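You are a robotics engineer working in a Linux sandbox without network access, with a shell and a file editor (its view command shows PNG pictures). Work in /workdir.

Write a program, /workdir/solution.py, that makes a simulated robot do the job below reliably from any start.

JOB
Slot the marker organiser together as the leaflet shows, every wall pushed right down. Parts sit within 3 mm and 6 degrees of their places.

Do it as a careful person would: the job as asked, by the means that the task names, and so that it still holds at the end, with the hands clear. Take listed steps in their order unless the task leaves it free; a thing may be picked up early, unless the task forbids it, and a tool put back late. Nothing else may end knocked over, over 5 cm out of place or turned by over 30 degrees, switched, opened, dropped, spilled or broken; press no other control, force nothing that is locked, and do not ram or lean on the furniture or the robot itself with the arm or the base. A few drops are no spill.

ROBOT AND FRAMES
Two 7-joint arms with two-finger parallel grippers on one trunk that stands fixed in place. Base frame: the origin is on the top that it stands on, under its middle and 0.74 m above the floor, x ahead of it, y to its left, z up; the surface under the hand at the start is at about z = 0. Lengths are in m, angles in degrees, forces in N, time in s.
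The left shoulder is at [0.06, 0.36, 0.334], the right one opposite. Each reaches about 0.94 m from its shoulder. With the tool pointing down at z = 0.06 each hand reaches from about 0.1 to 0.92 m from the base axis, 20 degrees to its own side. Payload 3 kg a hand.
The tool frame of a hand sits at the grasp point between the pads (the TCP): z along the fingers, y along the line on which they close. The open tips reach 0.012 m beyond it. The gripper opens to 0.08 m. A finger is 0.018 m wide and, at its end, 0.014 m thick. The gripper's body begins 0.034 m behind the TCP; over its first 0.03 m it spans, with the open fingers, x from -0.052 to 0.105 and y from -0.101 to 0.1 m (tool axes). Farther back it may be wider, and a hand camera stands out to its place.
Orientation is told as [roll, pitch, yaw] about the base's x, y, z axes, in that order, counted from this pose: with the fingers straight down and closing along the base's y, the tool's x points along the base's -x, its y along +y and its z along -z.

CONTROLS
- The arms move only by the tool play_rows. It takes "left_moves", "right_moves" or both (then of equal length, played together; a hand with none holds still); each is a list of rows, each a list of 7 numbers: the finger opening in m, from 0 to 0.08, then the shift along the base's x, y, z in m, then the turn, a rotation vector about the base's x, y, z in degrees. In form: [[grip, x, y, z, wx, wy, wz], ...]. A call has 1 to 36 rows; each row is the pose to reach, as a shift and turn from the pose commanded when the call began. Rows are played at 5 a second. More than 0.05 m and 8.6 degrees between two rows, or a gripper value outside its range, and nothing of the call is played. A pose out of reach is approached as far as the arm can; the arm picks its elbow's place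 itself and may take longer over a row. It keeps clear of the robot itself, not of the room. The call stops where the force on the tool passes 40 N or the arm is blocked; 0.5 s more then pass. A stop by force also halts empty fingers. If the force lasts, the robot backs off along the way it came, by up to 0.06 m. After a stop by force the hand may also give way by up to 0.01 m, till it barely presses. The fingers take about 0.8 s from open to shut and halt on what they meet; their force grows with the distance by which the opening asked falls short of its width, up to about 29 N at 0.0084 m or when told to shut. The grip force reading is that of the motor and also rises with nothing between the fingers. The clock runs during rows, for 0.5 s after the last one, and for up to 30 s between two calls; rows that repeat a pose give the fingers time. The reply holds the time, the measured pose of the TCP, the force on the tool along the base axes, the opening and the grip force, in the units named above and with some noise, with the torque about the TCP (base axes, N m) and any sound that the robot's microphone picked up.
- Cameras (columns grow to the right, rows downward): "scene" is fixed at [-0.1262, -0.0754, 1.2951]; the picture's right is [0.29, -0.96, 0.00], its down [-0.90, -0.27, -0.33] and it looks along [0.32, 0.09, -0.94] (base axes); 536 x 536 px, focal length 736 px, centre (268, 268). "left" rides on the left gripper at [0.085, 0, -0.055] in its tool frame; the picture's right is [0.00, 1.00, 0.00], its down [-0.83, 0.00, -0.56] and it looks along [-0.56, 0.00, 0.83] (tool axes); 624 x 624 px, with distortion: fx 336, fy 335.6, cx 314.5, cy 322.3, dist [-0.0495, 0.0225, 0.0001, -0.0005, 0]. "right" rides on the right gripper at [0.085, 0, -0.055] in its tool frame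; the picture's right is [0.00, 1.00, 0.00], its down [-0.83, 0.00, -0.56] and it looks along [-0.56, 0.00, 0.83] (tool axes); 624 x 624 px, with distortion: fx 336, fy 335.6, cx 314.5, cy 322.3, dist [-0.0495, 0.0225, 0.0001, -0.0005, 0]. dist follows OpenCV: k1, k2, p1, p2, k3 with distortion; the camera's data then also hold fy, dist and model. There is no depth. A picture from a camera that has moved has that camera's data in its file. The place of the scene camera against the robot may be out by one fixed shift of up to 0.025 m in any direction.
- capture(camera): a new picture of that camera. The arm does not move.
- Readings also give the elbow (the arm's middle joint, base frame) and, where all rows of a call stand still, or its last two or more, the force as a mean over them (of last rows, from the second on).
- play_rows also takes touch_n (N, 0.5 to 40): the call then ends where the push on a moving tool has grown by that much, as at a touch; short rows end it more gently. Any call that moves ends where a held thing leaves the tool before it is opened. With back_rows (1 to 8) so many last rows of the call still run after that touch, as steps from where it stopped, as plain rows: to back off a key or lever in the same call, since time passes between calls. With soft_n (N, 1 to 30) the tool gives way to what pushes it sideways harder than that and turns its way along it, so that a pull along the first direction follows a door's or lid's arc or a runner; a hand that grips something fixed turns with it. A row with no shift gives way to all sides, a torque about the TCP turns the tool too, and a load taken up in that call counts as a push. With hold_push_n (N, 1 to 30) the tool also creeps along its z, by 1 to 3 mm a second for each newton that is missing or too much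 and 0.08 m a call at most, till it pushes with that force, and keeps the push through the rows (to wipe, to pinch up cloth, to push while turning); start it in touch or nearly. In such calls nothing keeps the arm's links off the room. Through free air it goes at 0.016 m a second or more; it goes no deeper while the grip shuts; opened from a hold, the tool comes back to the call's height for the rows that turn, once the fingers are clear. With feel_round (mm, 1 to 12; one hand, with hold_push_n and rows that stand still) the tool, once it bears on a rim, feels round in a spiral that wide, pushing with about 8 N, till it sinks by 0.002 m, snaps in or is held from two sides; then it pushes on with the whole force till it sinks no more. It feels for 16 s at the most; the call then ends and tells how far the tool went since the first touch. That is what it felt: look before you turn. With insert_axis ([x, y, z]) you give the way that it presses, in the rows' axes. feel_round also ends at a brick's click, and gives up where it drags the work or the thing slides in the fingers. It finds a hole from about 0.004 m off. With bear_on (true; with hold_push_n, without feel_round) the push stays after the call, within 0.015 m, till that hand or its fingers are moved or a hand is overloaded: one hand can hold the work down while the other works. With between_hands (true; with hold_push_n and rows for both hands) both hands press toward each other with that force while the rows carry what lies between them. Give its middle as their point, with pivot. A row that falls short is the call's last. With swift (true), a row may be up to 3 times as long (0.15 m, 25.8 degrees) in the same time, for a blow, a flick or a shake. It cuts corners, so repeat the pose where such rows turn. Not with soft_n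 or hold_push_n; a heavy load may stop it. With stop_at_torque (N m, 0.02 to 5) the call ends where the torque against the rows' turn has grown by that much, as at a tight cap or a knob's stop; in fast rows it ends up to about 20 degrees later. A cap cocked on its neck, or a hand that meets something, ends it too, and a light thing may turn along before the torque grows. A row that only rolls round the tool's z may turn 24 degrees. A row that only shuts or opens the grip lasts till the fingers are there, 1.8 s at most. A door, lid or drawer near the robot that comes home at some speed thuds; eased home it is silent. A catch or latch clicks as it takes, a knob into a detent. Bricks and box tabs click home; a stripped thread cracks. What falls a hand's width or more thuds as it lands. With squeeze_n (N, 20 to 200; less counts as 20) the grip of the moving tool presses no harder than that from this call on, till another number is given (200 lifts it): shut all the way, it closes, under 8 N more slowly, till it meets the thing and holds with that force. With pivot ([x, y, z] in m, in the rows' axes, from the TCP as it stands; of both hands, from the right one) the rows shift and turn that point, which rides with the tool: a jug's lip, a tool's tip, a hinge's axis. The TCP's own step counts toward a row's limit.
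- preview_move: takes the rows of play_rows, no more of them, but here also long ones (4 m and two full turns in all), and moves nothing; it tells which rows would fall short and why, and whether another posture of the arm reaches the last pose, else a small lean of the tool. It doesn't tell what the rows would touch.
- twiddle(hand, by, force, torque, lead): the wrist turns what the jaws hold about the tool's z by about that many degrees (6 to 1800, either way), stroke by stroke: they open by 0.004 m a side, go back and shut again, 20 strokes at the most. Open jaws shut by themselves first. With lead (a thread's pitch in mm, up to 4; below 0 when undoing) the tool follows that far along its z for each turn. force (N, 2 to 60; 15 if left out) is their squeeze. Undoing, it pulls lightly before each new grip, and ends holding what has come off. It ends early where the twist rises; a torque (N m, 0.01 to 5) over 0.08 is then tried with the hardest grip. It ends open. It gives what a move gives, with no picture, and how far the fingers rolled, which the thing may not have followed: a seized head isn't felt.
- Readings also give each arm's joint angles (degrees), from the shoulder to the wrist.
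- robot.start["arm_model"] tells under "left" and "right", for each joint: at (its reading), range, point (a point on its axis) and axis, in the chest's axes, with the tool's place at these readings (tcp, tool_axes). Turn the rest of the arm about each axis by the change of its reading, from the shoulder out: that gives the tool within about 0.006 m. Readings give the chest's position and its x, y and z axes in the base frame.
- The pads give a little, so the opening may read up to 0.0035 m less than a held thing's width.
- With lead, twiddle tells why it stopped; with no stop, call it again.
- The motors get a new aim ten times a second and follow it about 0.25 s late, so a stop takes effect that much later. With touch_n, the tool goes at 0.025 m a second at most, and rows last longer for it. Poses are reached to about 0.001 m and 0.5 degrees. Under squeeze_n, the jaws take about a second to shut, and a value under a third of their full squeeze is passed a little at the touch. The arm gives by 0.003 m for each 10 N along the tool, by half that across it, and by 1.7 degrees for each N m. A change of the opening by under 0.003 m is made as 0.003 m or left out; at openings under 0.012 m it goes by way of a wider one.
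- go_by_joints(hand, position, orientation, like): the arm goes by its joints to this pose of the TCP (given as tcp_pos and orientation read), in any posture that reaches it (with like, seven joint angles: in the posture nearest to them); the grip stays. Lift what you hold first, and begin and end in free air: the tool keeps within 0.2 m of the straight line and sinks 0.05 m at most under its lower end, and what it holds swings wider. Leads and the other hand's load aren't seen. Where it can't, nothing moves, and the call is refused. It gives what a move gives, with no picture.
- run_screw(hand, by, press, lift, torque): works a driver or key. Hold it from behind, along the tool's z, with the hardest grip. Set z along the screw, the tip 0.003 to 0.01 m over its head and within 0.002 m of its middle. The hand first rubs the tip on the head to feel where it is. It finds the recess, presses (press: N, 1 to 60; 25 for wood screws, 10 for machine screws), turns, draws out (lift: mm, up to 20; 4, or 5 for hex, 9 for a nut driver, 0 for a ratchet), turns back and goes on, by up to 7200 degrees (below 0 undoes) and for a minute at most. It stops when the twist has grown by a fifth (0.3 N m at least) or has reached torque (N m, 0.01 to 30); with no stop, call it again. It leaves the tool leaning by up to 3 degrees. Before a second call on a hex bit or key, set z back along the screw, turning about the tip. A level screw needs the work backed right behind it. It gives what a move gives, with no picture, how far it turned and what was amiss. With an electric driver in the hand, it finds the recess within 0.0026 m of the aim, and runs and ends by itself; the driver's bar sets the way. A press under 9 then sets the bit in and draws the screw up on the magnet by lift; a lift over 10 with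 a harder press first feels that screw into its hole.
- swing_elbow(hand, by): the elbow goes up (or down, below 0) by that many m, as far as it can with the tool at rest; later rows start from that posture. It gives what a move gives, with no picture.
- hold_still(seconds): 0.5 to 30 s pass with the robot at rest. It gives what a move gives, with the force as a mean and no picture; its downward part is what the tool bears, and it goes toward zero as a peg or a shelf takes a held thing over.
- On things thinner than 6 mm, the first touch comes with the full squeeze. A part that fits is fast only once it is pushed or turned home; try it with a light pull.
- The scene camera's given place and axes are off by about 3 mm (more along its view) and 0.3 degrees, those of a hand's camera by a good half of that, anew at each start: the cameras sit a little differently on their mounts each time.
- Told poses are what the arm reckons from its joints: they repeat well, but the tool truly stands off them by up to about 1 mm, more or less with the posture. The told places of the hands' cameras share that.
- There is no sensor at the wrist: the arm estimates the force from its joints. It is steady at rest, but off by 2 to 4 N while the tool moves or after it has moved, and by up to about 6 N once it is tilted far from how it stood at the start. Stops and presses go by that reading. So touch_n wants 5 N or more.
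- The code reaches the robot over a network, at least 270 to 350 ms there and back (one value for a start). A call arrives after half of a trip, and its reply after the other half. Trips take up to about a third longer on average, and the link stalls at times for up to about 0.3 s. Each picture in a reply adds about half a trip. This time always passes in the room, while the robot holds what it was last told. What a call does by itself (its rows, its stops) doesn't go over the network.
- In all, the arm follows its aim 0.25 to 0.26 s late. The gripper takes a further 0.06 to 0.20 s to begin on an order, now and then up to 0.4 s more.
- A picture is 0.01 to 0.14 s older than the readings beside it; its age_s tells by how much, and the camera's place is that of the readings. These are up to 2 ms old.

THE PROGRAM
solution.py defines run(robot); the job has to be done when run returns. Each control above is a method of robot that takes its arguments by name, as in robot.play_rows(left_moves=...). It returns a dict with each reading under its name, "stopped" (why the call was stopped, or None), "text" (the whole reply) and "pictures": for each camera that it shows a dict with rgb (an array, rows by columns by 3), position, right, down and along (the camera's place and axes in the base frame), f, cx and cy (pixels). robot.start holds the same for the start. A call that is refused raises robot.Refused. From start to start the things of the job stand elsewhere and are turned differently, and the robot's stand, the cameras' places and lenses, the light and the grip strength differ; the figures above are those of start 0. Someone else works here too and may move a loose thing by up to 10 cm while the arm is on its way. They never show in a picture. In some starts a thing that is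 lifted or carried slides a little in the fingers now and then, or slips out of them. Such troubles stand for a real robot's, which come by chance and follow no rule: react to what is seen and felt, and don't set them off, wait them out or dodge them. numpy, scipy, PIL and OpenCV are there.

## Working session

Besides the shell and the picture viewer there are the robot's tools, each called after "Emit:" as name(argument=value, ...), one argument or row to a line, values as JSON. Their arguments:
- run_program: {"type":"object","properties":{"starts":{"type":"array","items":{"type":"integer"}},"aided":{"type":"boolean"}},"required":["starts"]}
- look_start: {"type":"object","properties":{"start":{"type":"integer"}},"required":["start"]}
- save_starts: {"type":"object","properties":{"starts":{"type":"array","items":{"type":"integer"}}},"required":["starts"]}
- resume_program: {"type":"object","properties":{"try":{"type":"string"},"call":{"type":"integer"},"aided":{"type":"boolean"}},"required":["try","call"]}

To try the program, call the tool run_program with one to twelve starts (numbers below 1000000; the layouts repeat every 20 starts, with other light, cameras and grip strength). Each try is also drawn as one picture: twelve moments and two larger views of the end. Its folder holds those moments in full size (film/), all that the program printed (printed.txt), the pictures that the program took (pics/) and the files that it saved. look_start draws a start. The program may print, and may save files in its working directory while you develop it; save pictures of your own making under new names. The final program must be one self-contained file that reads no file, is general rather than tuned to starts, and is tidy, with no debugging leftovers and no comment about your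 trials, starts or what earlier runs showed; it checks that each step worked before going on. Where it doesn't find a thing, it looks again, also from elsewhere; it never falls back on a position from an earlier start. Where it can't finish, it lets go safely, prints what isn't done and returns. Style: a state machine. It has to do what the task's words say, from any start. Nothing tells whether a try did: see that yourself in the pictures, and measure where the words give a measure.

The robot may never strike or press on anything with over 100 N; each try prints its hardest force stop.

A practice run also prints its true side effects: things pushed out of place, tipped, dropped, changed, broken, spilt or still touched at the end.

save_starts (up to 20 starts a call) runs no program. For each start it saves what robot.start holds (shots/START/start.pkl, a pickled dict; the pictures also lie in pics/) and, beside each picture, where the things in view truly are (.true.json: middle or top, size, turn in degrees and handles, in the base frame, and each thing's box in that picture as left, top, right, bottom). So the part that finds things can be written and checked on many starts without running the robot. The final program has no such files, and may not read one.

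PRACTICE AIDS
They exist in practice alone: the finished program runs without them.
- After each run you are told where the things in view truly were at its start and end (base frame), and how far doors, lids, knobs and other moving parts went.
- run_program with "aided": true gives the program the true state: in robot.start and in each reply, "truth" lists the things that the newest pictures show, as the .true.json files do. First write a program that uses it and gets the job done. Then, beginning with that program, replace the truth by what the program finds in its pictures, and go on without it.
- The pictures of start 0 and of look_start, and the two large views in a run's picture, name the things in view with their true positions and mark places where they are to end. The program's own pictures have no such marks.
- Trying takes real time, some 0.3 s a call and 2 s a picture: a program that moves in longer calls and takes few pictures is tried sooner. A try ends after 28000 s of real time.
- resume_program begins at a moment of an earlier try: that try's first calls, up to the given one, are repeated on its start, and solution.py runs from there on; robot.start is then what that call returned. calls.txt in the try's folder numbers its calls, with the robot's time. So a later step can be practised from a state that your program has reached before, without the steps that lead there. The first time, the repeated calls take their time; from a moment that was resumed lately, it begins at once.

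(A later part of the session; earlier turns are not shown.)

```bash
cd /workdir; cat src/c_vis.py src/d_arm.py
```

```text
# ---------------------------------------------------------------- seeing

PAINTS = {
    "blue": [(40, 58, 165), (60, 82, 185)],
    "red": [(130, 34, 33), (150, 60, 60)],
    "orange": [(145, 72, 25), (160, 90, 42)],
    "yellow": [(135, 120, 33), (150, 135, 52)],
    "birch": [(100, 84, 55), (100, 87, 62)],
    "walnut": [(94, 69, 46), (100, 77, 55), (100, 83, 66)],
    "mat": [(43, 52, 49)],
    "white": [(100, 101, 100), (92, 100, 108)],
}
DAYLIGHT = np.array([1.07, 1, 0.9])


def likeness(rgb):
    """For each paint, from 0 to 1: how well colours pass for it, compared with the other paints."""
    hue = unit(rgb + 1)
    misses = {name: 2 - 2 * (hue @ unit(np.array(shades, np.float32)).T).max(-1) for name, shades in PAINTS.items()}
    least = np.min(list(misses.values()), 0)
    return {name: np.exp((least - miss) / (2 * 0.05 ** 2)) for name, miss in misses.items()}


class Thing:
    """Something with a pose that pictures can correct. With a host, it rides on that."""

    def __init__(self, name, pose, shape=None, paint=None, host=None):
        self.name, self.local, self.shape, self.paint, self.host = name, pose, shape, paint, host
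        self.doubt = None

    @property
    def pose(self):
        return self.local if self.host is None else self.host.pose @ self.local

    def put(self, pose, host=None):
        self.host, self.local = host, pose if host is None else inv(host.pose) @ pose


class View:
    """One picture of a hand camera."""

    def __init__(self, picture, mount, tint):
        self.picture, self.mount = picture, mount
        self.told = np.eye(4)
        self.told[:3] = np.transpose([picture[key] for key in ("right", "down", "along", "position")])
        u, _, vt = np.linalg.svd(self.told[:3, :3])
        self.told[:3, :3] = u @ vt
        self.slack = Thing("slack", np.eye(4))
        self.rgb = cv2.GaussianBlur(np.float32(picture["rgb"] * tint), (0, 0), 0.6)
        self.screens = []

    @property
    def eye(self):
        return self.told @ self.slack.pose @ self.mount.pose

    def shares(self):
        """Each paint's share of each pixel."""
        likes = {paint: like ** 4 for paint, like in likeness(self.rgb).items()}
        total = sum(likes.values())
        return {paint: (like / total).astype(np.float16) for paint, like in likes.items()}

    def project(self, points):
        """Pixel positions of points; those that are not in the picture are flagged."""
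        local = carry(inv(self.eye), points)
        depth = np.maximum(local[..., 2], 1e-3)
        x, y = local[..., 0] / depth, local[..., 1] / depth
        r2 = np.minimum(x * x + y * y, 4)
        k1, k2, p1, p2, k3 = self.picture.get("dist", np.zeros(5))
        radial = 1 + r2 * (k1 + r2 * (k2 + r2 * k3))
        u = self.picture["cx"] + self.picture["f"] * (x * radial + 2 * p1 * x * y + p2 * (r2 + 2 * x * x))
        v = self.picture["cy"] + self.picture.get("fy", self.picture["f"]) * (
            y * radial + p1 * (r2 + 2 * y * y) + 2 * p2 * x * y)
        rows, columns = self.rgb.shape[:2]
        return np.stack([u, v], -1), (depth > 0.01) & (u > 3) & (u < columns - 4) & (v > 3) & (v < rows - 4)

    def hidden(self, points, things):
        """Which points are hidden by the hands or by the given things."""
        eye = self.eye[:3, 3]
        lifted = points + 1.0 * MM * unit(eye - points)
        hidden = np.zeros(len(points), bool)
        solids = [(pose, shape, 1.5 * MM) for pose, shape in self.screens]
        for pose, shape, margin in solids + [(thing.pose, thing.shape, -0.1 * MM) for thing in things]:
            back = inv(pose)
            if shape.distance(carry(back, eye)) > 3 * MM:
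                hidden |= shape.blocks(carry(back, lifted), carry(back, eye), margin)
        return hidden


def lookup(image, pixels):
    flat = pixels.reshape(len(pixels), -1, 2).astype(np.float32)
    values = cv2.remap(image, flat, None, cv2.INTER_LINEAR, borderMode=cv2.BORDER_REPLICATE)
    return values.reshape(pixels.shape[:-1] + image.shape[2:])


class Outline:
    """The visible edge points of a thing in a view, each with the picture's edges near it."""

    def __init__(self, thing, view, scene, reach):
        self.thing, self.view, self.reach = thing, view, reach
        edges, turn = thing.shape.edges, thing.pose[:3, :3]
        points, eye = carry(thing.pose, edges[:, 0]), view.eye
        facing = np.einsum("nkj,nj->nk", edges[:, 2:] @ turn.T, unit(eye[:3, 3] - points)) > 0
        across = (np.abs(edges[:, 1, 1]) > 0.9) & (thing.shape.field is not None)
        keep = view.project(points)[1] & facing.any(1) & (across | ~facing.all(1))
        keep[keep] = ~view.hidden(points[keep], scene)
        self.count = int(keep.sum())
        if not self.count:
            return
        edges, points, across, crease = edges[keep], points[keep], across[keep], facing[keep].all(1)
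        self.points = points
        self.pixels = view.project(points)[0]
        slopes = np.stack([view.project(points + 1e-5 * axis)[0] - self.pixels for axis in (X, Y, Z)], -1) / 1e-5
        along = np.einsum("nij,nj->ni", slopes, edges[:, 1] @ turn.T)
        tangent = unit(along)
        self.normal = tangent[:, ::-1] * [1, -1]
        gain = np.einsum("ni,nij->nj", self.normal, slopes)
        outward, darker = (edges[:, 2] + edges[:, 3]) @ turn.T, (edges[:, 2] - edges[:, 3]) @ turn.T
        outward[crease] = -darker[crease] * darker[crease, 2:]
        sign = np.sign((gain * outward).sum(1) + 1e-12)[:, None]
        self.normal, self.gain = self.normal * sign, gain * sign
        length = np.linalg.norm(along, axis=1) * MM
        self.trust = np.where(across, np.clip(2 * length - 2, 0, 5), np.minimum(length, 1))
        self.find_edges(tangent, across)

    def find_edges(self, tangent, across):
        """Edges where the thing's paint ends. Across a wall's rim, a step into the shade counts as well."""
        steps = np.arange(-self.reach - 3, self.reach + 3.1, 0.5)
        line = self.pixels[:, None] + steps[:, None] * self.normal[:, None]
        profile = np.mean([lookup(self.view.rgb, line + k * tangent[:, None]) for k in (-1.5, 0, 1.5)], 0)
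        slope = (profile[:, 6:-2] - profile[:, 2:-6]) / 2
        inside, outside = (likeness(part)[self.thing.paint] for part in (profile[:, :-8], profile[:, 8:]))
        shade = slope @ unit(np.array(PAINTS[self.thing.paint][0]))
        plain = ~across[:, None] | (shade > 0)
        strength = np.sqrt(np.maximum((slope ** 2).sum(-1) - 0.85 * plain * shade ** 2, 0))
        before, here, after = strength[:, :-2], strength[:, 1:-1], strength[:, 2:]
        weight = (here > before) * (here >= after) * here ** 2 / (here ** 2 + 1.5 ** 2)
        weight *= (inside * (1 - 0.7 * plain * outside))[:, 1:-1]
        place = steps[5:-5] + 0.25 * (before - after) / np.minimum(before - 2 * here + after, -1e-6)
        best = np.argsort(-weight, 1)[:, :3 + self.reach // 6]
        self.offsets = np.take_along_axis(place, best, 1)
        self.weights = np.take_along_axis(weight, best, 1)

    def table(self, shifts, blur):
        """Like match, for many sets of shifts at once, without the distances."""
        grid = np.arange(-self.reach - 6, self.reach + 6.1, 0.5)
        fits = (self.weights[:, None] * np.exp(-0.5 * ((self.offsets[:, None] - grid[:, None]) / blur) ** 2)).max(-1)
        return fits[np.arange(self.count), np.clip(np.round((shifts - grid[0]) * 2), 0, len(grid) - 1).astype(int)]

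    def match(self, shifts, blur):
        """For shifts along the normals: how well each point meets an edge, and how far off that is."""
        misses = self.offsets - shifts[..., None]
        fits = self.weights * np.exp(-0.5 * (misses / blur) ** 2)
        best = fits.argmax(-1)[..., None]
        return np.take_along_axis(fits, best, -1)[..., 0], np.take_along_axis(misses, best, -1)[..., 0]

    def slopes(self, variable):
        """How the points shift along their normals with a step of a pose, or None if they do not."""
        if variable in (self.thing, self.thing.host):
            pose, sign = variable.pose, 1
        elif variable in (self.view.mount, self.view.slack):
            pose, sign = self.view.eye, -1
        else:
            return None
        gain = sign * self.gain @ pose[:3, :3]
        return np.c_[gain, np.cross(carry(inv(pose), self.points), gain)]


def outlines(things, views, scene, reach):
    found = [Outline(thing, view, scene, reach) for thing in things for view in views]
    return [outline for outline in found if outline.count]


def search(variable, lines, sigma, pivot=(0, 0, 0)):
    """Shift a pose to where the outlines meet most edges, by sampling steps of shrinking size."""
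    basis = np.eye(6)
    basis[3:, :3] = np.cross(pivot, np.eye(3))
    basis *= sigma[:, None]
    slopes = [basis @ line.slopes(variable).T for line in lines]
    best = np.zeros((1, 6))
    for size, count, blur in ((1, 2500, 2.5), (0.25, 1200, 1.5), (0.08, 600, 1.0)):
        steps = best[np.arange(count) % len(best)] + RNG.normal(size=(count, 6)) * size
        steps[:len(best)] = best
        score = -0.5 * (steps ** 2).sum(1)
        for line, slope in zip(lines, slopes):
            score += line.table(steps @ slope, blur) @ line.trust
        best = steps[np.argsort(-score)[:12]]
    variable.local = variable.local @ nudge(best[0] @ basis)


def refine(things, views, scene, priors, reaches=(4, 3)):
    """Least squares on the matched edges. Priors map each free pose to its mean and standard deviations."""
    free = list(priors)
    stiffness = np.concatenate([priors[variable][1] ** -2.0 for variable in free])
    for reach in reaches:
        lines = outlines(things, views, scene, reach)
        slopes = [np.hstack([np.zeros((line.count, 6)) if line.slopes(v) is None else line.slopes(v) for v in free])
                  for line in lines]
        drift = np.concatenate([between(priors[variable][0], variable.local) for variable in free])
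        step = np.zeros(len(drift))
        for blur in reach * np.array([0.6, 0.45, 0.3, 0.25, 0.25]):
            normal, pull = np.diag(stiffness), -stiffness * (drift + step)
            for line, slope in zip(lines, slopes):
                weight, miss = line.match(slope @ step, blur)
                weighted = slope.T * weight * line.trust
                normal, pull = normal + weighted @ slope, pull + weighted @ miss
            step += np.linalg.solve(normal, pull)
        for i, variable in enumerate(free):
            variable.local = variable.local @ nudge(step[6 * i:6 * i + 6])
    doubt = np.sqrt(np.diag(np.linalg.inv(normal)))
    for i, variable in enumerate(free):
        variable.doubt = doubt[6 * i:6 * i + 6]


def support(things, views, scene):
    """The share of the visible edge points that lie on edges of the pictures, and their number."""
    lines = outlines(things, views, scene, 3)
    total = sum(line.trust.sum() for line in lines)
    return sum(line.match(np.zeros(line.count), 1.2)[0] @ line.trust for line in lines) / (total + 1e-6), total


# ---------------------------------------------------------------- moving

DOWN = np.diag([-1.0, 1, -1, 1])
CAMERA = np.array([0.085, 0, -0.055])
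FLANGE = np.array([0, 0, -0.207])
UPPER_ARM, FOREARM, FOREARM_KINK, WRIST_OFFSET = 0.327, 0.393, 12 * DEG, 0.088
REST_JOINTS = [-3, -27, 0, 108, 0, 98, -108]
GIVE = 0.3 * MM  # how far the arm gives along the tool, for each newton


class Trouble(Exception):
    """A step did not work out."""


def wrapped(angle):
    return (angle + 180) % 360 - 180


def tool_pose(position, yaw, lean=(0, 0)):
    """A tool pose from its yaw and from its lean, a rotation vector about x and y in degrees."""
    return nudge(np.r_[position, np.array(lean) * DEG, 0]) @ frame(yaw=yaw) @ DOWN


def shortest_turn(start, end):
    axis = np.cross(start, end)
    return unit(axis) * np.arctan2(np.linalg.norm(axis), start @ end)


def coordinates(pose):
    """Position, lean and yaw of a tool pose."""
    lean = shortest_turn(-Z, pose[:3, 2])
    upright = nudge(np.r_[0, 0, 0, -lean]) @ pose @ DOWN
    return np.r_[pose[:3, 3], lean[:2] / DEG, np.arctan2(upright[1, 0], upright[0, 0]) / DEG]


def from_coordinates(stop):
    return tool_pose(stop[:3], stop[5], stop[3:5])


def shifted(pose, shift):
    return frame(shift) @ pose


def raised(pose, level):
    return shifted(pose, Z * max(0, level - pose[2, 3]))


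def backed(pose, distance):
    return pose @ frame(-Z * distance)


def viewpoint(target, azimuth, elevation, distance, aside=18, spin=0):
    """The tool pose whose camera sees a target from a given side, clear of the fingers."""
    outward = frame(pitch=-elevation, yaw=azimuth)[:3, 0]
    pose = tool_pose((0, 0, 0), azimuth + 180 + spin)
    gaze = pose[:3, :3] @ [-np.sin(aside * DEG), 0, np.cos(aside * DEG)]
    pose = nudge(np.r_[0, 0, 0, shortest_turn(gaze, -outward)]) @ pose
    return shifted(pose, target + distance * outward - pose[:3, :3] @ CAMERA)


FINGER, BODY = finger_solids(), body_solids()
FINGER_SKIN = np.vstack([solid.skin(3.5 * MM) for solid in FINGER])
BODY_SKIN = np.vstack([solid.skin(pitch * MM) for solid, pitch in zip(BODY, (7, 9, 9, 20))])


def finger_poses(opening):
    return [frame((0, opening / 2, 0)), frame((0, -opening / 2, 0), yaw=180)]


def hand_solids(pose, opening):
    return [(pose, solid) for solid in BODY] + [(pose @ side, solid) for side in finger_poses(opening)
                                                for solid in FINGER]


@functools.lru_cache
def hand_points(opening):
    return np.vstack([BODY_SKIN] + [carry(side, FINGER_SKIN) for side in finger_poses(opening)])


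class Hand:
    """One arm with its gripper and camera."""

    def __init__(self, rig, side):
        self.rig, self.side, self.other = rig, side, None
        model = rig.robot.start["arm_model"][side]
        self.shoulder = np.add(model["point"][0], rig.robot.start["chest position"])
        self.outward = np.sign(self.shoulder[1])
        self.rest = tool_pose((0.45, 0.42 * self.outward, 0.58), -100 * self.outward)
        self.roll_middle = np.mean(model["range"][-1])
        self.mount, self.tint = Thing("mount", np.eye(4)), DAYLIGHT
        self.grip = min(self.opening, 0.08)

    def reading(self, name):
        return self.rig.readings[f"{self.side}_{name}"]

    @property
    def pose(self):
        return frame(self.reading("tcp_pos"), *self.reading("orientation")) @ DOWN

    @property
    def opening(self):
        return self.reading("gripper_width")

    def wrist_state(self, pose):
        """With the elbow up: the wrist's distance from the shoulder, its bend, and its roll from mid-range."""
        z, flange = pose[:3, 2], carry(pose, FLANGE) - self.shoulder
        offset = ahead = unit(flange - z * (flange @ z))
        for _ in range(4):
            wrist = flange - WRIST_OFFSET * offset
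            reach = np.linalg.norm(wrist)
            dip = np.arccos(min((reach ** 2 + FOREARM ** 2 - UPPER_ARM ** 2) / (2 * reach * FOREARM), 1)) + FOREARM_KINK
            forearm = unit(wrist) * np.cos(dip) - unit(Z * reach ** 2 - wrist * wrist[2]) * np.sin(dip)
            aligned = forearm @ z
            offset = unit(offset + unit(forearm - z * aligned + 0.3 * ahead * max(aligned, 0) ** 8))
        roll = -self.outward * np.arctan2(offset @ pose[:3, 1], -offset @ pose[:3, 0]) / DEG
        return reach, np.arccos(np.clip(aligned, -1, 1)) / DEG, wrapped(roll - self.roll_middle)

    def strain(self, pose):
        """How awkward a pose is for the arm. Below 1 it is within easy reach."""
        reach, bend, roll = self.wrist_state(pose)
        return max(abs(reach - 0.4625) / 0.2275, bend / 170, abs(roll) / 152)

    def route(self, poses):
        """Coordinates from here through the poses, with each yaw on the side that the wrist can roll to."""
        def overturn(end):
            rolls = [self.wrist_state(from_coordinates(stop))[2] for stop in np.linspace(stops[-1], end, 8)]
            return max(np.abs(np.unwrap(rolls, period=360)).max(), 162)

        stops = [coordinates(self.pose)]
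        for pose in poses:
            stop = coordinates(pose)
            turn = wrapped(stop[5] - stops[-1][5])
            ends = [np.r_[stop[:5], stops[-1][5] + change] for change in (turn, turn - 360 * np.sign(turn))]
            stops.append(min(ends, key=overturn) if abs(turn) > 30 else ends[0])
        return stops

    def path(self, poses, step=0.04, turn=8.0):
        """Tool poses about one step apart, from here through the poses, bowed out where they pass the shoulder."""
        stops, path = self.route(poses), []
        for start, end in zip(stops, stops[1:]):
            change = end - start
            angle = np.linalg.norm(change[3:5]) + abs(change[5])
            count = max(1, int(np.ceil(max(np.linalg.norm(change[:3]) / step, angle / turn))))
            nearest = min(0.32, *(np.linalg.norm(stop[:2] - self.shoulder[:2]) for stop in (start, end)))
            for stop in np.linspace(start, end, count + 1)[1:]:
                arm = stop[:2] - self.shoulder[:2]
                stop[:2] += unit(arm) * np.clip(nearest - np.linalg.norm(arm), 0, 0.06)
                path.append(from_coordinates(stop))
        return path

    def rows(self, origin, path):
        turns = Rotation.from_matrix([pose[:3, :3] @ origin[:3, :3].T for pose in path]).as_rotvec(degrees=True)
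        return {f"{self.side}_moves": [[float(self.grip), *map(float, pose[:3, 3] - origin[:3, 3]), *map(float, turn)]
                                       for pose, turn in zip(path, turns)]}

    def play(self, path, free=False, **options):
        """Play a path that starts at the measured pose. Gives the reason if it was stopped.

        In free air it is played in pieces, and the elbow is kept up in between."""
        origin = self.pose
        for piece in np.array_split(path, -(-len(path) // (12 if free else 36))):
            self.rig.readings = self.rig.robot.play_rows(**self.rows(origin, piece), **options)
            origin, stopped = piece[-1], self.rig.readings["stopped"]
            if stopped or not self.near(origin, 0.02, 8):
                break
            if free:
                self.raise_elbow()
        return stopped

    def raise_elbow(self):
        """Undo the elbow's drift to the side, where the room's walls may be."""
        sideways = unit(np.cross(Z, carry(self.pose, FLANGE) - self.shoulder))
        if abs((self.reading("elbow") - self.shoulder) @ sideways) > 0.05:
            self.rig.readings = self.rig.robot.swing_elbow(hand=self.side, by=0.2)

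    def near(self, pose, distance=5 * MM, angle=3):
        miss = between(self.pose, pose)
        return np.linalg.norm(miss[:3]) < distance and np.linalg.norm(miss[3:]) < angle * DEG

    def go(self, *poses, step=0.04, **options):
        """Move through the poses, and make sure that the hand arrived."""
        stopped = self.play(self.path(poses, step), **options)
        if stopped or not self.near(poses[-1]):
            raise Trouble(stopped or f"the {self.side} hand fell short")

    def untwist(self):
        """At rest, take up the usual posture again."""
        if np.abs(np.subtract(self.reading("joint angles"), REST_JOINTS)).max() > 40:
            self.rig.readings = self.rig.robot.go_by_joints(
                hand=self.side, position=self.reading("tcp_pos"), orientation=self.reading("orientation"),
                like=REST_JOINTS)

        self.grip = opening
        self.play([self.pose])

    def reaches(self, *poses):
        preview = self.rig.robot.preview_move(**self.rows(self.pose, self.path(poses, 0.2, 40)))
        return "every row is in reach" in preview["text"]

    def lower(self, goal, stop, limit, wiggle=False):
        """Go straight down to a height over a goal, pushing with no more than a limit in N. Gives the height reached.

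        The hand wiggles if told to, and wherever it sticks."""
        calm, push, trim, height = self.reading("force")[2], 0, np.zeros(6), self.pose[2, 3] - goal[2, 3]
        most = spread((1, 1, 0), 0.7)
        for _ in range(40):
            if height < stop + 1 * MM:
                break
            pose = self.pose
            error = np.r_[goal[:3, 3] - pose[:3, 3], Rotation.from_matrix((goal @ inv(pose))[:3, :3]).as_rotvec()]
            step = np.clip(trim + 0.6 * error, -most, most) - trim
            trim += step
            pose = frame(pose[:3, 3]) @ nudge(step) @ frame(-pose[:3, 3]) @ pose
            drop = np.clip((limit - push) * GIVE, 0, min(height - stop, 4.5 * MM))
            sways = [np.zeros(3)] * 2
            if wiggle or push > 11:
                sways = [unit(pose[:3, axis] * [1, 1, 0]) * side * 1.2 * MM for axis in (1, 0) for side in (1, 1, -1, -1, 0)]
            stopped = self.play([shifted(pose, sway - Z * drop * (i + 1) / len(sways)) for i, sway in enumerate(sways)])
            if stopped:
                raise Trouble(stopped)
            before, height, push = height, self.pose[2, 3] - goal[2, 3], self.reading("force")[2] - calm
            if push > limit - 3 and before - height < 0.7 * MM and len(sways) > 2:
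                break
        if push > 5:
            self.play([shifted(self.pose, Z * push * GIVE)])
        return height

    def look(self):
        view = View(self.rig.robot.capture(camera=self.side)["pictures"][self.side], self.mount, self.tint)
        view.screens = [solid for hand in self.rig.hands for solid in hand_solids(hand.pose, hand.opening)]
        return view
```

```bash
cd /workdir; cat src/e_world.py src/f_find.py
```

```text
# ---------------------------------------------------------------- the bench and what stands on it

class Wall(Thing):
    """A wall of the kit. Its seat is where it belongs, in the base's frame."""

    def __init__(self, name, shape, paint, seat=None):
        super().__init__(name, None, shape, paint)
        self.seat = seat
        self.is_cross = paint == "birch"
        self.ways_round = [np.eye(4)] + [frame(yaw=180)] * (not self.is_cross)
        self.points = np.vstack([shape.edges[:, 0], shape.inside(4 * MM)])

    def height(self, x):
        """The height of the top edge at a place along the wall, slots aside."""
        if not self.is_cross:
            return self.shape.high[2]
        return np.interp(x, [-73 * MM, 71 * MM], [37.8 * MM, 87 * MM])

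    @property
    def slope(self):
        return np.arctan2(self.height(0.01) - self.height(0), 0.01)

    @property
    def entry(self):
        """How high over its seat the foot first meets the groove or a slot."""
        return (HEIGHTS["blue"] - GROOVE_DEPTH if self.is_cross else GROOVE_DEPTH) * MM

    def end_heights(self, base):
        """How far the two ends of the foot are over their places."""
        return carry(inv(base.pose @ self.seat) @ self.pose, [self.shape.low * X, self.shape.high * X])[:, 2]

    def lean(self, base):
        return between(base.pose @ self.seat, self.pose)[3] / DEG


class Bench:
    """What is known about the board, the base and the walls."""

    def __init__(self):
        self.base = Thing("base", None, base_plate(), "walnut")
        self.label = Thing("label", np.eye(4), label_sheet(), "white", self.base)
        floor = (BASE_HEIGHT - GROOVE_DEPTH) * MM
        self.long_walls = [Wall(name, long_wall(HEIGHTS[name]), name, frame((x * MM, 0, floor), yaw=90))
                           for name, x in GROOVES.items()]
        shape = cross_wall()
        self.cross_walls = [Wall("cross wall", shape, "birch") for _ in SLOTS]
        self.board = self.leaflet = None
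        self.rails = []

    @property
    def walls(self):
        return [wall for wall in self.long_walls + self.cross_walls if wall.local is not None]

    @property
    def built(self):
        return [self.base] + [wall for wall in self.walls if wall.host is self.base]

    @property
    def loose(self):
        return [wall for wall in self.walls if wall.host is None]

    @property
    def braced(self):
        """Until one cross wall is in, the long walls can tip in their grooves."""
        return any(wall.host is self.base for wall in self.cross_walls)

    @property
    def things(self):
        return ([] if self.base.local is None else [self.base]) + self.walls + self.rails

    def set_board(self, pose, depth, width):
        """The leaflet leans back behind the board; that whole strip is kept clear."""
        self.board = Thing("board", pose, Prism.box((-depth / 2, depth / 2), (-width / 2, width / 2), (-20, MAT)), "mat")
        self.leaflet = Thing("leaflet", pose @ frame((depth / 2 * MM, 0, 0)),
                             Prism([(15, 0), (240, 0), (240, 270), (200, 272), (158, 270)], -450, 450))

    def add_racks(self):
        """Two rails run square under each row of walls."""
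        self.rails = []
        for row, gauge in ((self.long_walls, 50), (self.cross_walls, 40)):
            poses = [wall.pose for wall in row if wall in self.loose]
            if poses:
                feet = carry(inv(poses[0]), [pose[:3, 3] for pose in poses]) / MM
                span = (feet[:, 1].min() - 15, feet[:, 1].max() + 15)
                self.rails += [Thing("rail", poses[0], Prism.box((x - 6, x + 6), span, (0, RAIL_HEIGHT)))
                               for x in np.median(feet[:, 0]) + np.array([-gauge, gauge])]

    def due(self):
        """The walls that can fill the leaflet's next place, with that place as their seat."""
        walls = [wall for wall in self.long_walls if wall.host is not self.base][:1]
        if not walls:
            walls = [wall for wall in self.cross_walls if wall.host is not self.base]
            taken = [round(wall.seat[1, 3] / MM) for wall in self.cross_walls if wall.host is self.base]
            for wall in walls:
                wall.seat = next(frame((0, y * MM, BASE_HEIGHT * MM)) for y in SLOTS if y not in taken)
        return walls

    def adopt(self, wall):
        """Count a wall as in the base if it stands in its own groove or slots, however high."""
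        for pose in [wall.pose @ way for way in wall.ways_round]:
            local = inv(self.base.pose) @ pose
            miss = np.abs(between(wall.seat, local))
            if (miss < np.r_[8 * MM, 4 * MM, wall.entry - 2 * MM, np.radians([14, 10, 4])]).all():
                wall.host, wall.local = self.base, local
        return wall.host is self.base

    def solids(self, *without):
        return [(thing.pose, thing.shape) for thing in self.things + [self.board, self.leaflet]
                if thing is not None and thing not in without]


def clearance(points, solids, enough=0.03, floor=0):
    """The least distance from points to the table top or any solid, up to a limit."""
    least = min(enough, points[:, 2].min() - floor)
    low, high = points.min(0), points.max(0)
    for pose, shape in solids:
        middle = carry(pose, (shape.low + shape.high) / 2)
        reach = np.abs(pose[:3, :3]) @ (shape.high - shape.low) / 2 + enough
        if (middle + reach > low).all() and (middle - reach < high).all():
            close = points[(np.abs(points - middle) < reach).all(1)]
            if len(close):
                least = min(least, shape.distance(carry(inv(pose), close)).min())
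    return least


# ---------------------------------------------------------------- finding

BORNE_OUT = 0.35
SEATED = 1.5 * MM
LYING = spread((1, 1, 0.15), (0.01, 0.01, 0.4))


def on_mat(pose):
    return frame((*pose[:2, 3], MAT * MM), yaw=np.arctan2(pose[1, 0], pose[0, 0]) / DEG)


def find_board(views):
    """The mat's pose, depth and width in mm, from its colour in a plan view of the table."""
    cell = 3 * MM
    xs, ys = np.meshgrid(np.arange(0.07, 0.8, cell), np.arange(-0.7, 0.7, cell), indexing="ij")
    plan = np.stack([xs, ys, np.full_like(xs, MAT * MM)], -1)
    mat, count = np.zeros(xs.shape), np.zeros(xs.shape)
    for view in views:
        pixels, seen = view.project(plan)
        mat += seen * lookup(view.shares["mat"].astype(np.float32), pixels)
        count += seen * lookup((view.shares["mat"] + view.shares["walnut"]).astype(np.float32), pixels)
    mask = cv2.morphologyEx(np.uint8(mat > 0.3 + 0.4 * count), cv2.MORPH_OPEN, np.ones((3, 3), np.uint8))
    mask = cv2.morphologyEx(mask, cv2.MORPH_CLOSE, np.ones((13, 13), np.uint8))
    parts, labels, stats, _ = cv2.connectedComponentsWithStats(mask)
    if parts < 2 or stats[1:, cv2.CC_STAT_AREA].max() * cell ** 2 < 0.03:
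        return None
    points = plan[labels == 1 + stats[1:, cv2.CC_STAT_AREA].argmax()][:, :2]
    middle, size, angle = cv2.minAreaRect(np.float32(points / MM))
    yaw = (angle + (0 if size[0] < size[1] else 90) + 90) % 180 - 90
    return frame((middle[0] * MM, middle[1] * MM, 0), yaw=yaw), min(size) + 12, max(size) + 12


def colour_cast(view, board):
    """The gains that give the mat its own colour in a view."""
    pixels, seen = view.project(carry(board.pose, board.shape.skin(10 * MM)))
    colours = lookup(cv2.blur(view.rgb, (5, 5)), pixels[seen])
    colours = colours[likeness(colours)["mat"] > 0.9]
    if len(colours) < 100:
        return np.ones(3)
    gains = PAINTS["mat"][0] / np.median(colours / colours[:, 1:2], 0)
    return gains / gains[1]


class Space:
    """A grid of cells over the board, in which pictures vote for a paint."""

    CELL = 4 * MM

    def __init__(self, board, views, margin):
        self.views = views
        corners = carry(board.pose, board.shape.skin(1))
        self.origin, far = np.r_[corners.min(0)[:2] - margin, -self.CELL], np.r_[corners.max(0)[:2] + margin, 0.24]
        cells = np.stack(np.meshgrid(*[np.arange(a, b, self.CELL) for a, b in zip(self.origin, far)], indexing="ij"), -1)
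        self.size, self.pixels = np.array(cells.shape[:3]), []
        for view in views:
            pixels, seen = view.project(cells)
            index = np.round(pixels).astype(np.int32) @ np.int32([1, view.rgb.shape[1]])
            self.pixels.append(np.where(seen, index, 0))
        self.likely = np.where(board.shape.distance(carry(inv(board.pose), cells[:, :, :1])) < 0.02, 1, 0.6)

    def cells(self, points):
        cells = np.round((points - self.origin) / self.CELL).astype(int).clip(0, self.size - 1)
        return tuple(np.moveaxis(cells, -1, 0))

    def votes(self, paint, known=()):
        """A paint counts for a cell and the background against it, except where known walls account for it."""
        total = np.zeros((*self.size, 2), np.float32)
        for view, index in zip(self.views, self.pixels):
            own, mat, walnut = (view.shares[name].astype(np.float32) for name in (paint, "mat", "walnut"))
            against = 1.5 * mat * (paint != "mat") + walnut * {"walnut": 0, "birch": 0.6}.get(paint, 1)
            image = np.dstack([own - against, own + against])
            for wall in known:
                if wall.paint == paint:
                    pixels = view.project(carry(wall.pose, wall.points))[0].clip(-2000, 2000)
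                    cv2.fillConvexPoly(image, cv2.convexHull(np.int32(np.round(pixels))), (0, 0))
            image = cv2.GaussianBlur(image, (0, 0), 1.2)
            image[0, 0] = 0
            total += np.take(image.reshape(-1, 2), index, 0)
        votes = self.likely * total[..., 0] / (total[..., 1] + 1 + 0.15 * len(self.views))
        for wall, side in itertools.product(known, (-3 * MM, 0, 3 * MM)):
            votes[self.cells(carry(wall.pose, wall.points + side * Y))] = -0.5
        return np.pad(votes[1:-1, 1:-1, 1:-1], 1, constant_values=-1)

    def score(self, terms, turns, places):
        """The mean vote at each term's points, summed over the terms, for many poses."""
        turns = turns.as_matrix().transpose(0, 2, 1)
        return sum(votes[self.cells(points @ turns + places[:, None])].mean(1) for points, votes in terms)

    def best_poses(self, terms, upright, count=3000):
        """Poses with many votes, best first. They are sown where the first term's paint is and climb from there."""
        points, votes = terms[0]
        middle = points.mean(0)
        terms = [(points - middle, votes) for points, votes in terms]
        free = np.array([1, 1, 0, 0, 0, 1] if upright else [1] * 6)
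        chance = np.maximum(votes, 0).ravel().astype(float) ** 4 + 1e-12
        cells = np.transpose(np.unravel_index(RNG.choice(chance.size, count, p=chance / chance.sum()), self.size))
        turns = Rotation.from_rotvec(RNG.uniform(-np.pi, np.pi, (count, 3)) * free[3:])
        places = self.origin + cells * self.CELL - turns.apply(terms[0][0][RNG.integers(len(points), size=count)]) / 2
        if upright:
            places[:, 2] = MAT * MM + middle[2]
        score = self.score(terms, turns, places)
        for size in (1, 0.7, 0.45, 0.25, 0.12):
            for _ in range(14):
                steps = RNG.normal(size=(len(score), 6)) * spread(14, 14) * free * size * RNG.random((len(score), 6))
                tried = Rotation.from_rotvec(steps[:, 3:]) * turns
                new = self.score(terms, tried, places + steps[:, :3])
                steps *= (new > score)[:, None]
                turns, places = Rotation.from_rotvec(steps[:, 3:]) * turns, places + steps[:, :3]
                score = np.maximum(score, new)
            order = np.argsort(-score)[:len(score) // 2]
            turns, places, score = turns[order], places[order], score[order]
        return [nudge(np.r_[place, turn]) @ frame(-middle) for place, turn in zip(places, turns.as_rotvec())]


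def choose_pose(thing, parts, poses, views, scene, sigma):
    """Put a thing at the one of several rough poses that the edges bear out best. Gives their support."""
    trials = []
    for pose in poses:
        thing.put(pose)
        middle = (thing.shape.low + thing.shape.high) / 2
        for reach, size in ((14, 1), (6, 0.3)):
            search(thing, outlines(parts, views, scene, reach), sigma * size, middle)
        refine(parts, views, scene, {thing: (thing.local, sigma * 0.3)})
        share, count = support(parts, views, scene)
        trials.append(((share - 0.3) * count, share * (count > 30), thing.local))
    _, share, thing.local = max(trials, key=lambda trial: trial[0])
    return share


def distinct(poses, points, count):
    """The first few poses that put the points in clearly different places."""
    kept = []
    for pose in poses:
        if all(np.abs(carry(pose, points).mean(0) - carry(other, points).mean(0)).max() > 12 * MM
               or abs(pose[:3, 1] @ other[:3, 1]) < 0.97 for other in kept):
            kept.append(pose)
    return kept[:count]


def find_base(bench, views):
    """Find the base, with the walls that are in it. True if the pictures bear it out."""
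    space, base = Space(bench.board, views, 0.06), bench.base
    top = np.array([(x, y, BASE_HEIGHT) for x in range(-60, 80, 15) for y in range(-90, 91, 15)]) * MM
    ring = Prism.box((-96, 96), (-110, 110), (0, 1)).skin(12 * MM)
    ring = ring[(ring[:, 2] == 0) & (base.shape.distance(ring) > 8 * MM)]
    terms = [(top, space.votes("walnut")), (ring, space.votes("mat")),
             (bench.label.shape.skin(8 * MM), space.votes("white"))]
    terms += [(carry(wall.local, wall.shape.inside(12 * MM)), space.votes(wall.paint))
              for wall in bench.built[1:] if not wall.is_cross]
    poses = distinct(space.best_poses(terms, upright=True), top, 2)
    poses += [pose @ frame(yaw=180) for pose in poses]
    base.put(poses[0])
    return choose_pose(base, bench.built + [bench.label], poses, views, bench.things, LYING * 4) > BORNE_OUT


def rough_poses(space, wall, known, upright, count):
    """Poses at which a wall's paint forms a thin sheet, each with the ways round that look alike."""
    points = wall.shape.inside(12 * MM)
    votes = space.votes(wall.paint, known)
    beside = np.vstack([points[::3] + 14 * MM * Y, points[1::3] - 14 * MM * Y])
    poses = distinct(space.best_poses([(points, votes), (beside, -0.4 * np.maximum(votes, 0))], upright), points, count)
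    flips = [np.eye(4)] + [frame(yaw=180)] * wall.is_cross
    flips += [flip @ frame(roll=180) for flip in flips if not upright]
    middle = frame(points.mean(0))
    return [pose @ middle @ flip @ inv(middle) for pose in poses for flip in flips]


def find_walls(bench, views, walls, upright):
    """Find loose walls, first all by colour and then each by its edges. Those not borne out are left without a pose."""
    space = Space(bench.board, views, 0.02 if upright else 0.12)
    sigma = spread((6, 2, 0.5), (2, 0.3, 1.5)) if upright else spread((6, 3, 5), (5, 3, 3))
    for wall in walls:
        wall.put(None)
    for count in (1 if upright else 2, 4):
        rough = {}
        for wall in [wall for wall in walls if wall.local is None]:
            rough[wall] = rough_poses(space, wall, bench.walls, upright, count)
            wall.put(rough[wall][0])
        for wall, poses in rough.items():
            if choose_pose(wall, [wall], poses, views, bench.things, sigma) < BORNE_OUT:
                wall.put(None)


def calibrate(bench, views):
    """Correct the cameras' mounts, and the poses of all that is known, so that the views agree."""
    parts = bench.built + [bench.label] + bench.loose
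    priors = {bench.base: (on_mat(bench.base.pose), LYING)}
    for mount in {view.mount for view in views}:
        own = [view for view in views if view.mount is mount]
        search(mount, outlines(parts, own, bench.things, 10), spread((2, 2, 3), 0.2))
        priors[mount] = (np.eye(4), spread((2, 2, 4), 0.2))
    priors.update({wall: (wall.local, spread((1, 1, 0.5), (1, 0.3, 0.5))) for wall in bench.loose})
    priors.update({view.slack: (np.eye(4), spread(0.3, 0.04)) for view in views})
    refine(parts, views, bench.things, priors, (5, 3, 3))


def clamped(local):
    """A wall's pose in a hand as the pads allow it, and how freely it may slide from there."""
    normal = local[:3, 1]
    if abs(normal[1]) < 0.7:
        return local, spread((3, 2, 1), (3, 2, 6))
    local = nudge(np.r_[0, 0, 0, shortest_turn(normal, Y * np.sign(normal[1]))]) @ local
    return shifted(local, -Y * local[1, 3]), spread((3, 0.1, 3), (0.1, 3, 0.1))


def slotted(wall):
    """A wall's pose in the base as its groove or slots allow it, and how freely it may move from there."""
    raised_up = np.abs(wall.end_heights(wall.host)).max() > SEATED
    play = [0, 0, raised_up, not wall.is_cross, raised_up, 0]
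    return (wall.seat @ nudge(between(wall.seat, wall.local) * play),
            spread((0.5, 0.1, 2), (0.3 if wall.is_cross else 3, 1, 0.05)))


def follow(wall, allowed, views, scene):
    """Look for a wall round where it is thought to be. It counts as moved only if the edges clearly say so."""
    before, (share, count) = wall.local, support([wall], views, scene)
    freedom = allowed()[1]
    pivot = inv(before)[:3, 3] if isinstance(wall.host, Hand) else np.zeros(3)
    for reach, size in ((30, 1.5), (8, 0.3)):
        search(wall, outlines([wall], views, scene, reach), freedom * size, pivot)
    refine([wall], views, scene, {wall: (wall.local, freedom)})
    new_share, new_count = support([wall], views, scene)
    moved = (new_share - 0.3) * new_count > (share - 0.3) * count + 0.08 * count + 4
    if not moved:
        wall.local = before
    return moved


def measure(bench, views, held=None):
    """Follow the base, the walls in it and a held wall. The first view is the reference for the others."""
    base, scene, fixed = bench.base, bench.things, bench.built + [bench.label]
    base.put(on_mat(base.pose))
    search(base, outlines(fixed, views[:1], scene, 20), LYING * 2.5)
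    priors = {base: (on_mat(base.pose), LYING * 3), views[0].slack: (np.eye(4), spread(0.5, 0.08))}
    for view in views[1:]:
        search(view.slack, outlines(fixed, [view], scene, 8), spread(1.5, 0.1))
        priors[view.slack] = (np.eye(4), spread(1, 0.15))
    allowed = {wall: functools.partial(slotted, wall) for wall in bench.built[1:]}
    if held:
        allowed[held] = lambda: clamped(held.local)
    for wall in allowed:
        wall.local, freedom = allowed[wall]()
        priors[wall] = wall.local, np.maximum(freedom * [0.15, 1, 0.15, 0.3, 0.1, 1], spread(0.1, 0.05))
    parts = fixed + [held] * bool(held)
    refine(parts, views, scene, priors, (6, 4))
    for wall in allowed:
        if len(views) > 1 and follow(wall, allowed[wall], views, scene):
            priors[wall] = allowed[wall]()
    refine(parts, views, scene, priors, (3, 3))
    if support(fixed, views, scene)[0] < BORNE_OUT:
        raise Trouble("the base is not where it was")
    if held and support([held], views, scene)[0] < BORNE_OUT:
        raise Trouble(f"the {held.name} is not in the hand as expected")


def measure_held(bench, views, held):
    """Follow a held wall, from the holding hand's view and from others."""
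    follow(held, lambda: clamped(held.local), views, bench.things)
    priors = {held: clamped(held.local)} | {view.slack: (np.eye(4), spread(0.5, 0.08)) for view in views}
    refine([held], views, bench.things, priors, (5, 3, 3))
    if support([held], views, bench.things)[0] < BORNE_OUT:
        raise Trouble(f"the {held.name} is not in the hand as expected")


def take_stock(bench, views):
    """Check all that is known against new pictures, and find again what has moved."""
    base, parts = bench.base, bench.built + [bench.label]
    if choose_pose(base, parts, [on_mat(base.pose)], views, bench.things, LYING * 3) < BORNE_OUT:
        before = base.pose
        if not find_base(bench, views):
            base.put(before)
            return False
    refine(parts + bench.loose, views, bench.things, {view.slack: (np.eye(4), spread(0.7, 0.1)) for view in views})
    missing = [wall for wall in bench.long_walls + bench.cross_walls if wall.local is None]
    for wall in bench.walls:
        before, host = wall.pose, wall.host
        if support([wall], views, bench.things)[1] > 60:
            share = choose_pose(wall, [wall], [before], views, bench.things, spread((1.5, 1, 1), (2, 1, 0.7)))
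            wall.put(wall.pose, host)
            if share < BORNE_OUT:
                missing.append(wall)
    hosts = {wall: wall.host for wall in missing if wall.host is not base}
    if missing:
        find_walls(bench, views, missing, upright=False)
    for wall in missing:
        if wall.local is not None:
            wall.put(wall.pose, hosts.get(wall))
    return all(wall.local is not None for wall in missing)
```

```bash
cd /workdir; cat src/g_crew.py src/h_plan.py
```

```text
# ---------------------------------------------------------------- getting about

Grasp = collections.namedtuple("Grasp", "pose opening cost")
APPROACH, SLACK_GRIP, TIGHT = 0.07, 0.014, 2.5 * MM


def face_grasp(x, z, side, depth, slant, flip, skew=0):
    """The tool's pose in a wall's frame, with the pads on its faces over the edge at (x, z)."""
    return frame((x, 0, z), pitch=side) @ frame(-Z * depth, roll=skew, pitch=slant) @ tool_pose((0, 0, 0), flip)


def top_grasps(wall):
    """Grasps over the top edge, best over the middle of a long wall and near the tall end of a cross wall."""
    places = (40, 0, -40) if wall.is_cross else (0, 18, -18, 54, -54, 78, -78)
    return [Grasp(face_grasp(x * MM, wall.height(x * MM), 0, depth * MM, slant, flip), SLACK_GRIP,
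                  abs(x - places[0]) / 30 + abs(slant) / 15 + (11 - depth) / 8)
            for x, depth, slant, flip in itertools.product(places, (11, 7, 4, 2), range(-44, 45, 11), (0, 180))]


def rim_grasps(wall):
    """Grasps all round the rim of a wall that has fallen, also with the pads askew to its faces."""
    rim = [(x * MM, z, side) for x in (0, 40, -40, 64, -64) for z, side in ((wall.height(x * MM), 0), (0, 180))]
    rim += [(x, wall.height(x) * share, 90 * np.sign(x)) for x in (wall.shape.low[0], wall.shape.high[0])
            for share in (0.25, 0.5, 0.75)]
    lean = np.sign(wall.pose[2, 1])
    return [Grasp(face_grasp(x, z, side, depth * MM, slant, flip, -skew * lean), 0.018 + skew * 0.3 * MM,
                  1 + abs(x) / 0.05 + abs(slant) / 30 + (8 - depth) / 6 + skew / 6)
            for (x, z, side), depth, slant, flip, skew
            in itertools.product(rim, (8, 2), (0, 25, -25, 50, -50), (0, 180), (0, 12, 24))]


def edge_grasps(wall):
    """Grasps across a lying wall, from its foot to its top edge."""
    up, grasps = np.sign(wall.pose[2, 1]), []
    for x, beyond, flip in itertools.product((0, -40, -10, 10) if wall.is_cross else (54, -54, 18, -18), (5, 2, -0.7), (0, 180)):
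        height = wall.height(x * MM)
        middle = frame((x * MM, up * (10 - beyond) * MM, height / 2), pitch=-wall.slope / 2 / DEG)
        if height < 0.078:
            grasps.append(Grasp(middle @ frame(roll=-90 * up) @ tool_pose((0, 0, 0), flip), min(height + 0.012, 0.08),
                                3 + (5 - beyond) / 5))
    return grasps


def end_grasps(wall):
    """Grasps over the upper part of either end, with the camera on top."""
    return [Grasp(face_grasp(end * wall.shape.high[0], wall.height(0) - 14 * MM, 90 * end, 2 * MM, -slant * end,
                             90 - 90 * end), 0.03, slant / 15)
            for slant, end in itertools.product((5, 15, 25), (1, -1))]


def press_grasps(wall):
    """Poses with the tips of the open fingers on the top edge, one to either side of its middle."""
    edge = frame(Z * wall.height(0), pitch=-wall.slope / DEG)
    return [Grasp(edge @ tool_pose(Z * 12 * MM, yaw), 0.07 if wall.is_cross else 0.08, 0) for yaw in (90, -90)]


def is_across(hold):
    """Whether a hold is by a wall's edges rather than by its faces."""
    return bool(abs(hold[1, 1]) < 0.7)


def squared(hold):
    """A hold as it is once the fingers have shut."""
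    return inv(clamped(inv(hold))[0])


def meeting_poses(holds, place):
    """Poses of a wall at a place, in which a left and a right hand that hold it each lean to their own side."""
    across = unit(carry(holds[0], FLANGE) - carry(holds[1], FLANGE))
    down = sum(hold[:3, 2] - 0.2 * hold[:3, 0] for hold in holds)
    up = unit(across * (down @ across) - down)
    pose = np.eye(4)
    pose[:3, :3] = [np.cross(across, up), across, up]
    pose = pose @ frame(-(holds[0][:3, 3] + holds[1][:3, 3]) / 2)
    return [frame(place, pitch=pitch, yaw=yaw) @ pose for pitch in (0, -25, 25) for yaw in (0, 20, -20)]


class Crew:
    """Both hands, moving clear of what is on the bench."""

    def __init__(self, robot, bench):
        self.robot, self.bench, self.readings = robot, bench, robot.start
        self.hands = left, right = Hand(self, "left"), Hand(self, "right")
        left.other, right.other = right, left

    def load(self, hand):
        return next((wall for wall in self.bench.walls if wall.host is hand), None)

    def points(self, hand, opening):
        load = self.load(hand)
        return np.vstack([hand_points(opening)] + ([carry(load.local, load.points)] if load else []))

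    def has_room(self, points, poses, gap, without=(), besides=()):
        """Whether points that ride on a tool keep a gap from the bench, the robot's feet and further solids."""
        solids = self.bench.solids(*without) + list(besides)
        posts = [((0, 0), 0.07)] + [(hand.shoulder[:2], 0.094) for hand in self.hands]
        for pose in poses:
            placed = carry(pose, points)
            if clearance(placed, solids) < gap or any(
                    np.linalg.norm(placed[:, :2] - post, axis=1).min() < radius + gap for post, radius in posts):
                return False
        return True

    def can_look_from(self, hand, pose):
        return hand.strain(pose) < 0.97 and self.has_room(hand_points(0.08), [pose], 0.02, (),
                                                          hand_solids(hand.other.pose, hand.other.opening))

    def overpass(self, hand, goal):
        """The lowest way across, from over the hand to over a goal, that keeps well clear."""
        load = self.load(hand)
        points, solids, gap = self.points(hand, hand.grip), self.bench.solids(load), 0.018 if load else 0.035
        for level in min(hand.pose[2, 3], goal[2, 3]) + np.arange(0, 0.3, 0.02):
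            way = [raised(hand.pose, level), raised(goal, level)]
            across = hand.path(way, 0.02)[len(hand.path(way[:1], 0.02)) - 1:]
            if all(clearance(carry(pose, points), solids, gap) >= gap for pose in across):
                break
        return way

    def travel(self, hand, goal):
        hand.go(*self.overpass(hand, goal), goal, step=0.02 if self.load(hand) else 0.04, free=True)

    def withdraw(self, hand):
        """Back an empty hand out from among things, the way it went in."""
        if not self.has_room(hand_points(hand.grip), [hand.pose], 0.015):
            if hand.grip < SLACK_GRIP:
                hand.set_grip(max(SLACK_GRIP, min(hand.opening + 0.008, 0.08)))
            hand.play(hand.path([backed(hand.pose, APPROACH)], 0.02))

    def park(self, hand):
        if not hand.near(hand.rest, 0.03, 10):
            self.travel(hand, hand.rest)
        hand.untwist()

    def tour(self, hand, target, sights):
        """Pictures of a target from those of the sights (azimuth, elevation, distance) that a hand can get to."""
        views = []
        for sight in sights:
            poses = (viewpoint(target, *sight, spin=spin) for spin in (0, 25, -25))
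            pose = next((pose for pose in poses if self.can_look_from(hand, pose)), None)
            if pose is not None:
                hand.grip = 0.08
                hand.play(hand.path([*self.overpass(hand, pose), pose]), free=True)
                views.append(hand.look())
        return views

    def watch(self, hand, target, azimuth, elevation):
        """Bring a hand's camera to where it sees a target from the hand's own side."""
        hand.grip = 0.08
        for turn, rise, distance in sorted(itertools.product((0, -10, 10, -20, -30), (0, 10, 20), (0.3, 0.34)),
                                           key=lambda change: abs(change[0]) + change[1] + 300 * change[2]):
            pose = viewpoint(target, (azimuth + turn) * hand.outward, elevation + rise, distance, 25)
            if self.can_look_from(hand, pose) and hand.reaches(*self.overpass(hand, pose), pose):
                return self.travel(hand, pose)
        raise Trouble(f"the {hand.side} hand has nowhere to watch from")


# ---------------------------------------------------------------- choosing hands and grasps

Plan = collections.namedtuple("Plan", "hand wall grasp")
Meeting = collections.namedtuple("Meeting", "pose grasp")


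class Planner:
    """Works out which hand takes a wall, and how, so that it can be brought to its seat."""

    def __init__(self, crew):
        self.crew, self.bench = crew, crew.bench

    def tool_at(self, wall, hold, height):
        """Where the tool is when a wall, held in a given way, is at a height over its seat."""
        return self.bench.base.pose @ frame(Z * height) @ wall.seat @ hold

    def needs_helper(self, wall):
        return wall.is_cross and not self.bench.braced

    def can_take(self, hand, wall, grasp, besides=()):
        poses = [backed(wall.pose @ grasp.pose, way) for way in (0, 0.003, 0.02, 0.045, APPROACH)]
        points, without = hand_points(grasp.opening), [wall] * is_across(grasp.pose)
        if is_across(grasp.pose) and not self.crew.has_room(points, [poses.pop(0)], 0.3 * MM, without):
            return False
        return (poses[0][2, 2] < 0.1 and hand.strain(poses[0]) < 1 and hand.strain(poses[-1]) < 1
                and self.crew.has_room(points, poses, TIGHT, without, besides))

    def can_insert(self, hand, wall, hold):
        poses = [self.tool_at(wall, hold, height) for height in (0, 0.02, 0.11)]
        return (not is_across(hold) and poses[0][2, 2] < -0.68 and max(map(hand.strain, poses)) < 1
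                and self.crew.has_room(hand_points(SLACK_GRIP), poses, TIGHT, [wall])
                and (not self.needs_helper(wall) or self.steadying_grasp(hand.other, wall, hold) is not None))

    def steadying_grasp(self, helper, wall, hold, steadied=None):
        """A grasp on a long wall's end, on the helper's side and clear of the hand that holds a cross wall."""
        steadied = steadied or self.bench.long_walls[0]
        worker = [solid for height in (0.01, 0.07) for solid in hand_solids(self.tool_at(wall, hold, height), 0.004)]
        return next((grasp for grasp in end_grasps(steadied) if (steadied.pose @ grasp.pose)[1, 2] * helper.outward < 0
                     and self.can_take(helper, steadied, grasp, worker)), None)

    def meeting(self, giver, wall, hold):
        """Where and how the other hand can take a wall over so as to insert it, or None."""
        taker, place = giver.other, carry(self.bench.base.pose, (0.06, 0, 0.24))
        giving = [solid for opening in (0.004, 0.08) for solid in hand_solids(hold, opening)]
        for grasp in sorted(top_grasps(wall), key=lambda grasp: grasp.cost):
            way = [backed(grasp.pose, distance) for distance in (0, 0.03, 0.06, 0.1)]
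            if all(clearance(carry(pose, hand_points(grasp.opening)), giving, floor=-1) > 6 * MM for pose in way) \
                    and self.can_insert(taker, wall, grasp.pose):
                holds = [hold, grasp.pose][::int(giver.outward)]
                for pose in meeting_poses(holds, place):
                    if all(hand.strain(pose @ tool) < 0.9 and self.crew.has_room(hand_points(0.08), [pose @ tool], 0.015, [wall])
                           for hand, tool in ((giver, hold), (taker, grasp.pose), (taker, way[-1]))):
                        return Meeting(pose, grasp)
        return None

    def previewed(self, hand, wall, grasp, onward):
        """Whether the robot itself expects to reach a grasp and the poses that follow it."""
        pose = wall.pose @ grasp.pose
        over = backed(pose, APPROACH)
        return hand.reaches(*self.crew.overpass(hand, over), over, pose, *onward)

    def pressing(self, wall):
        """The easiest plan to press a wall down, or None."""
        options = [(hand, grasp, self.tool_at(wall, grasp.pose, 0))
                   for hand in self.crew.hands for grasp in press_grasps(wall)]
        for hand, grasp, pose in sorted(options, key=lambda option: option[0].strain(option[2])):
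            over = shifted(pose, Z * APPROACH)
            if (self.crew.has_room(hand_points(grasp.opening), [shifted(pose, Z * 6 * MM), over], TIGHT, [wall])
                    and hand.reaches(*self.crew.overpass(hand, over), over, pose)):
                return Plan(hand, wall, grasp)
        return None

    def options(self, walls, grasps):
        """Each hand, wall and grasp, with each way round that the wall may go in; the most promising first."""
        options = []
        for wall, hand in itertools.product(walls, self.crew.hands):
            for grasp, way in itertools.product(grasps(wall), wall.ways_round if wall.host is None else [np.eye(4)]):
                pose, seated = wall.pose @ grasp.pose, self.tool_at(wall, way @ grasp.pose, 0)
                if pose[2, 2] < -0.3 and hand.strain(pose) < 1:
                    cost = (grasp.cost + 2 * np.linalg.norm(pose[:2, 3] - seated[:2, 3]) + 2 * (1 + pose[2, 2])
                            + max(hand.strain(pose), hand.strain(seated), 0.7) - 0.1 * pose[:3, 0] @ seated[:3, 0])
                    options.append((cost, hand, wall, grasp, way))
        return [option[1:] for option in sorted(options, key=lambda option: option[0])]

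    def best(self, walls, grasps):
        """The best plan to take one of the walls, or None. A wall changes hands only if it has to."""
        options = self.options(walls, grasps)
        can_take = functools.cache(lambda i: self.can_take(*options[i][:3]))
        for direct, patience in ((True, 10), (False, 60)):
            for i, (hand, wall, grasp, way) in enumerate(options):
                hold = squared(way @ grasp.pose)
                if not patience or not can_take(i) or (not self.can_insert(hand, wall, hold) if direct else wall.host):
                    continue
                patience -= 1
                if direct:
                    onward = [self.tool_at(wall, hold, height) for height in (0.12, 0)]
                elif meeting := self.meeting(hand, wall, hold):
                    onward = [meeting.pose @ hold]
                else:
                    continue
                if self.previewed(hand, wall, grasp, [shifted(wall.pose @ grasp.pose, Z * 0.12), *onward]):
                    wall.local = wall.local @ way
                    return Plan(hand, wall, grasp._replace(pose=way @ grasp.pose))
        return None
```

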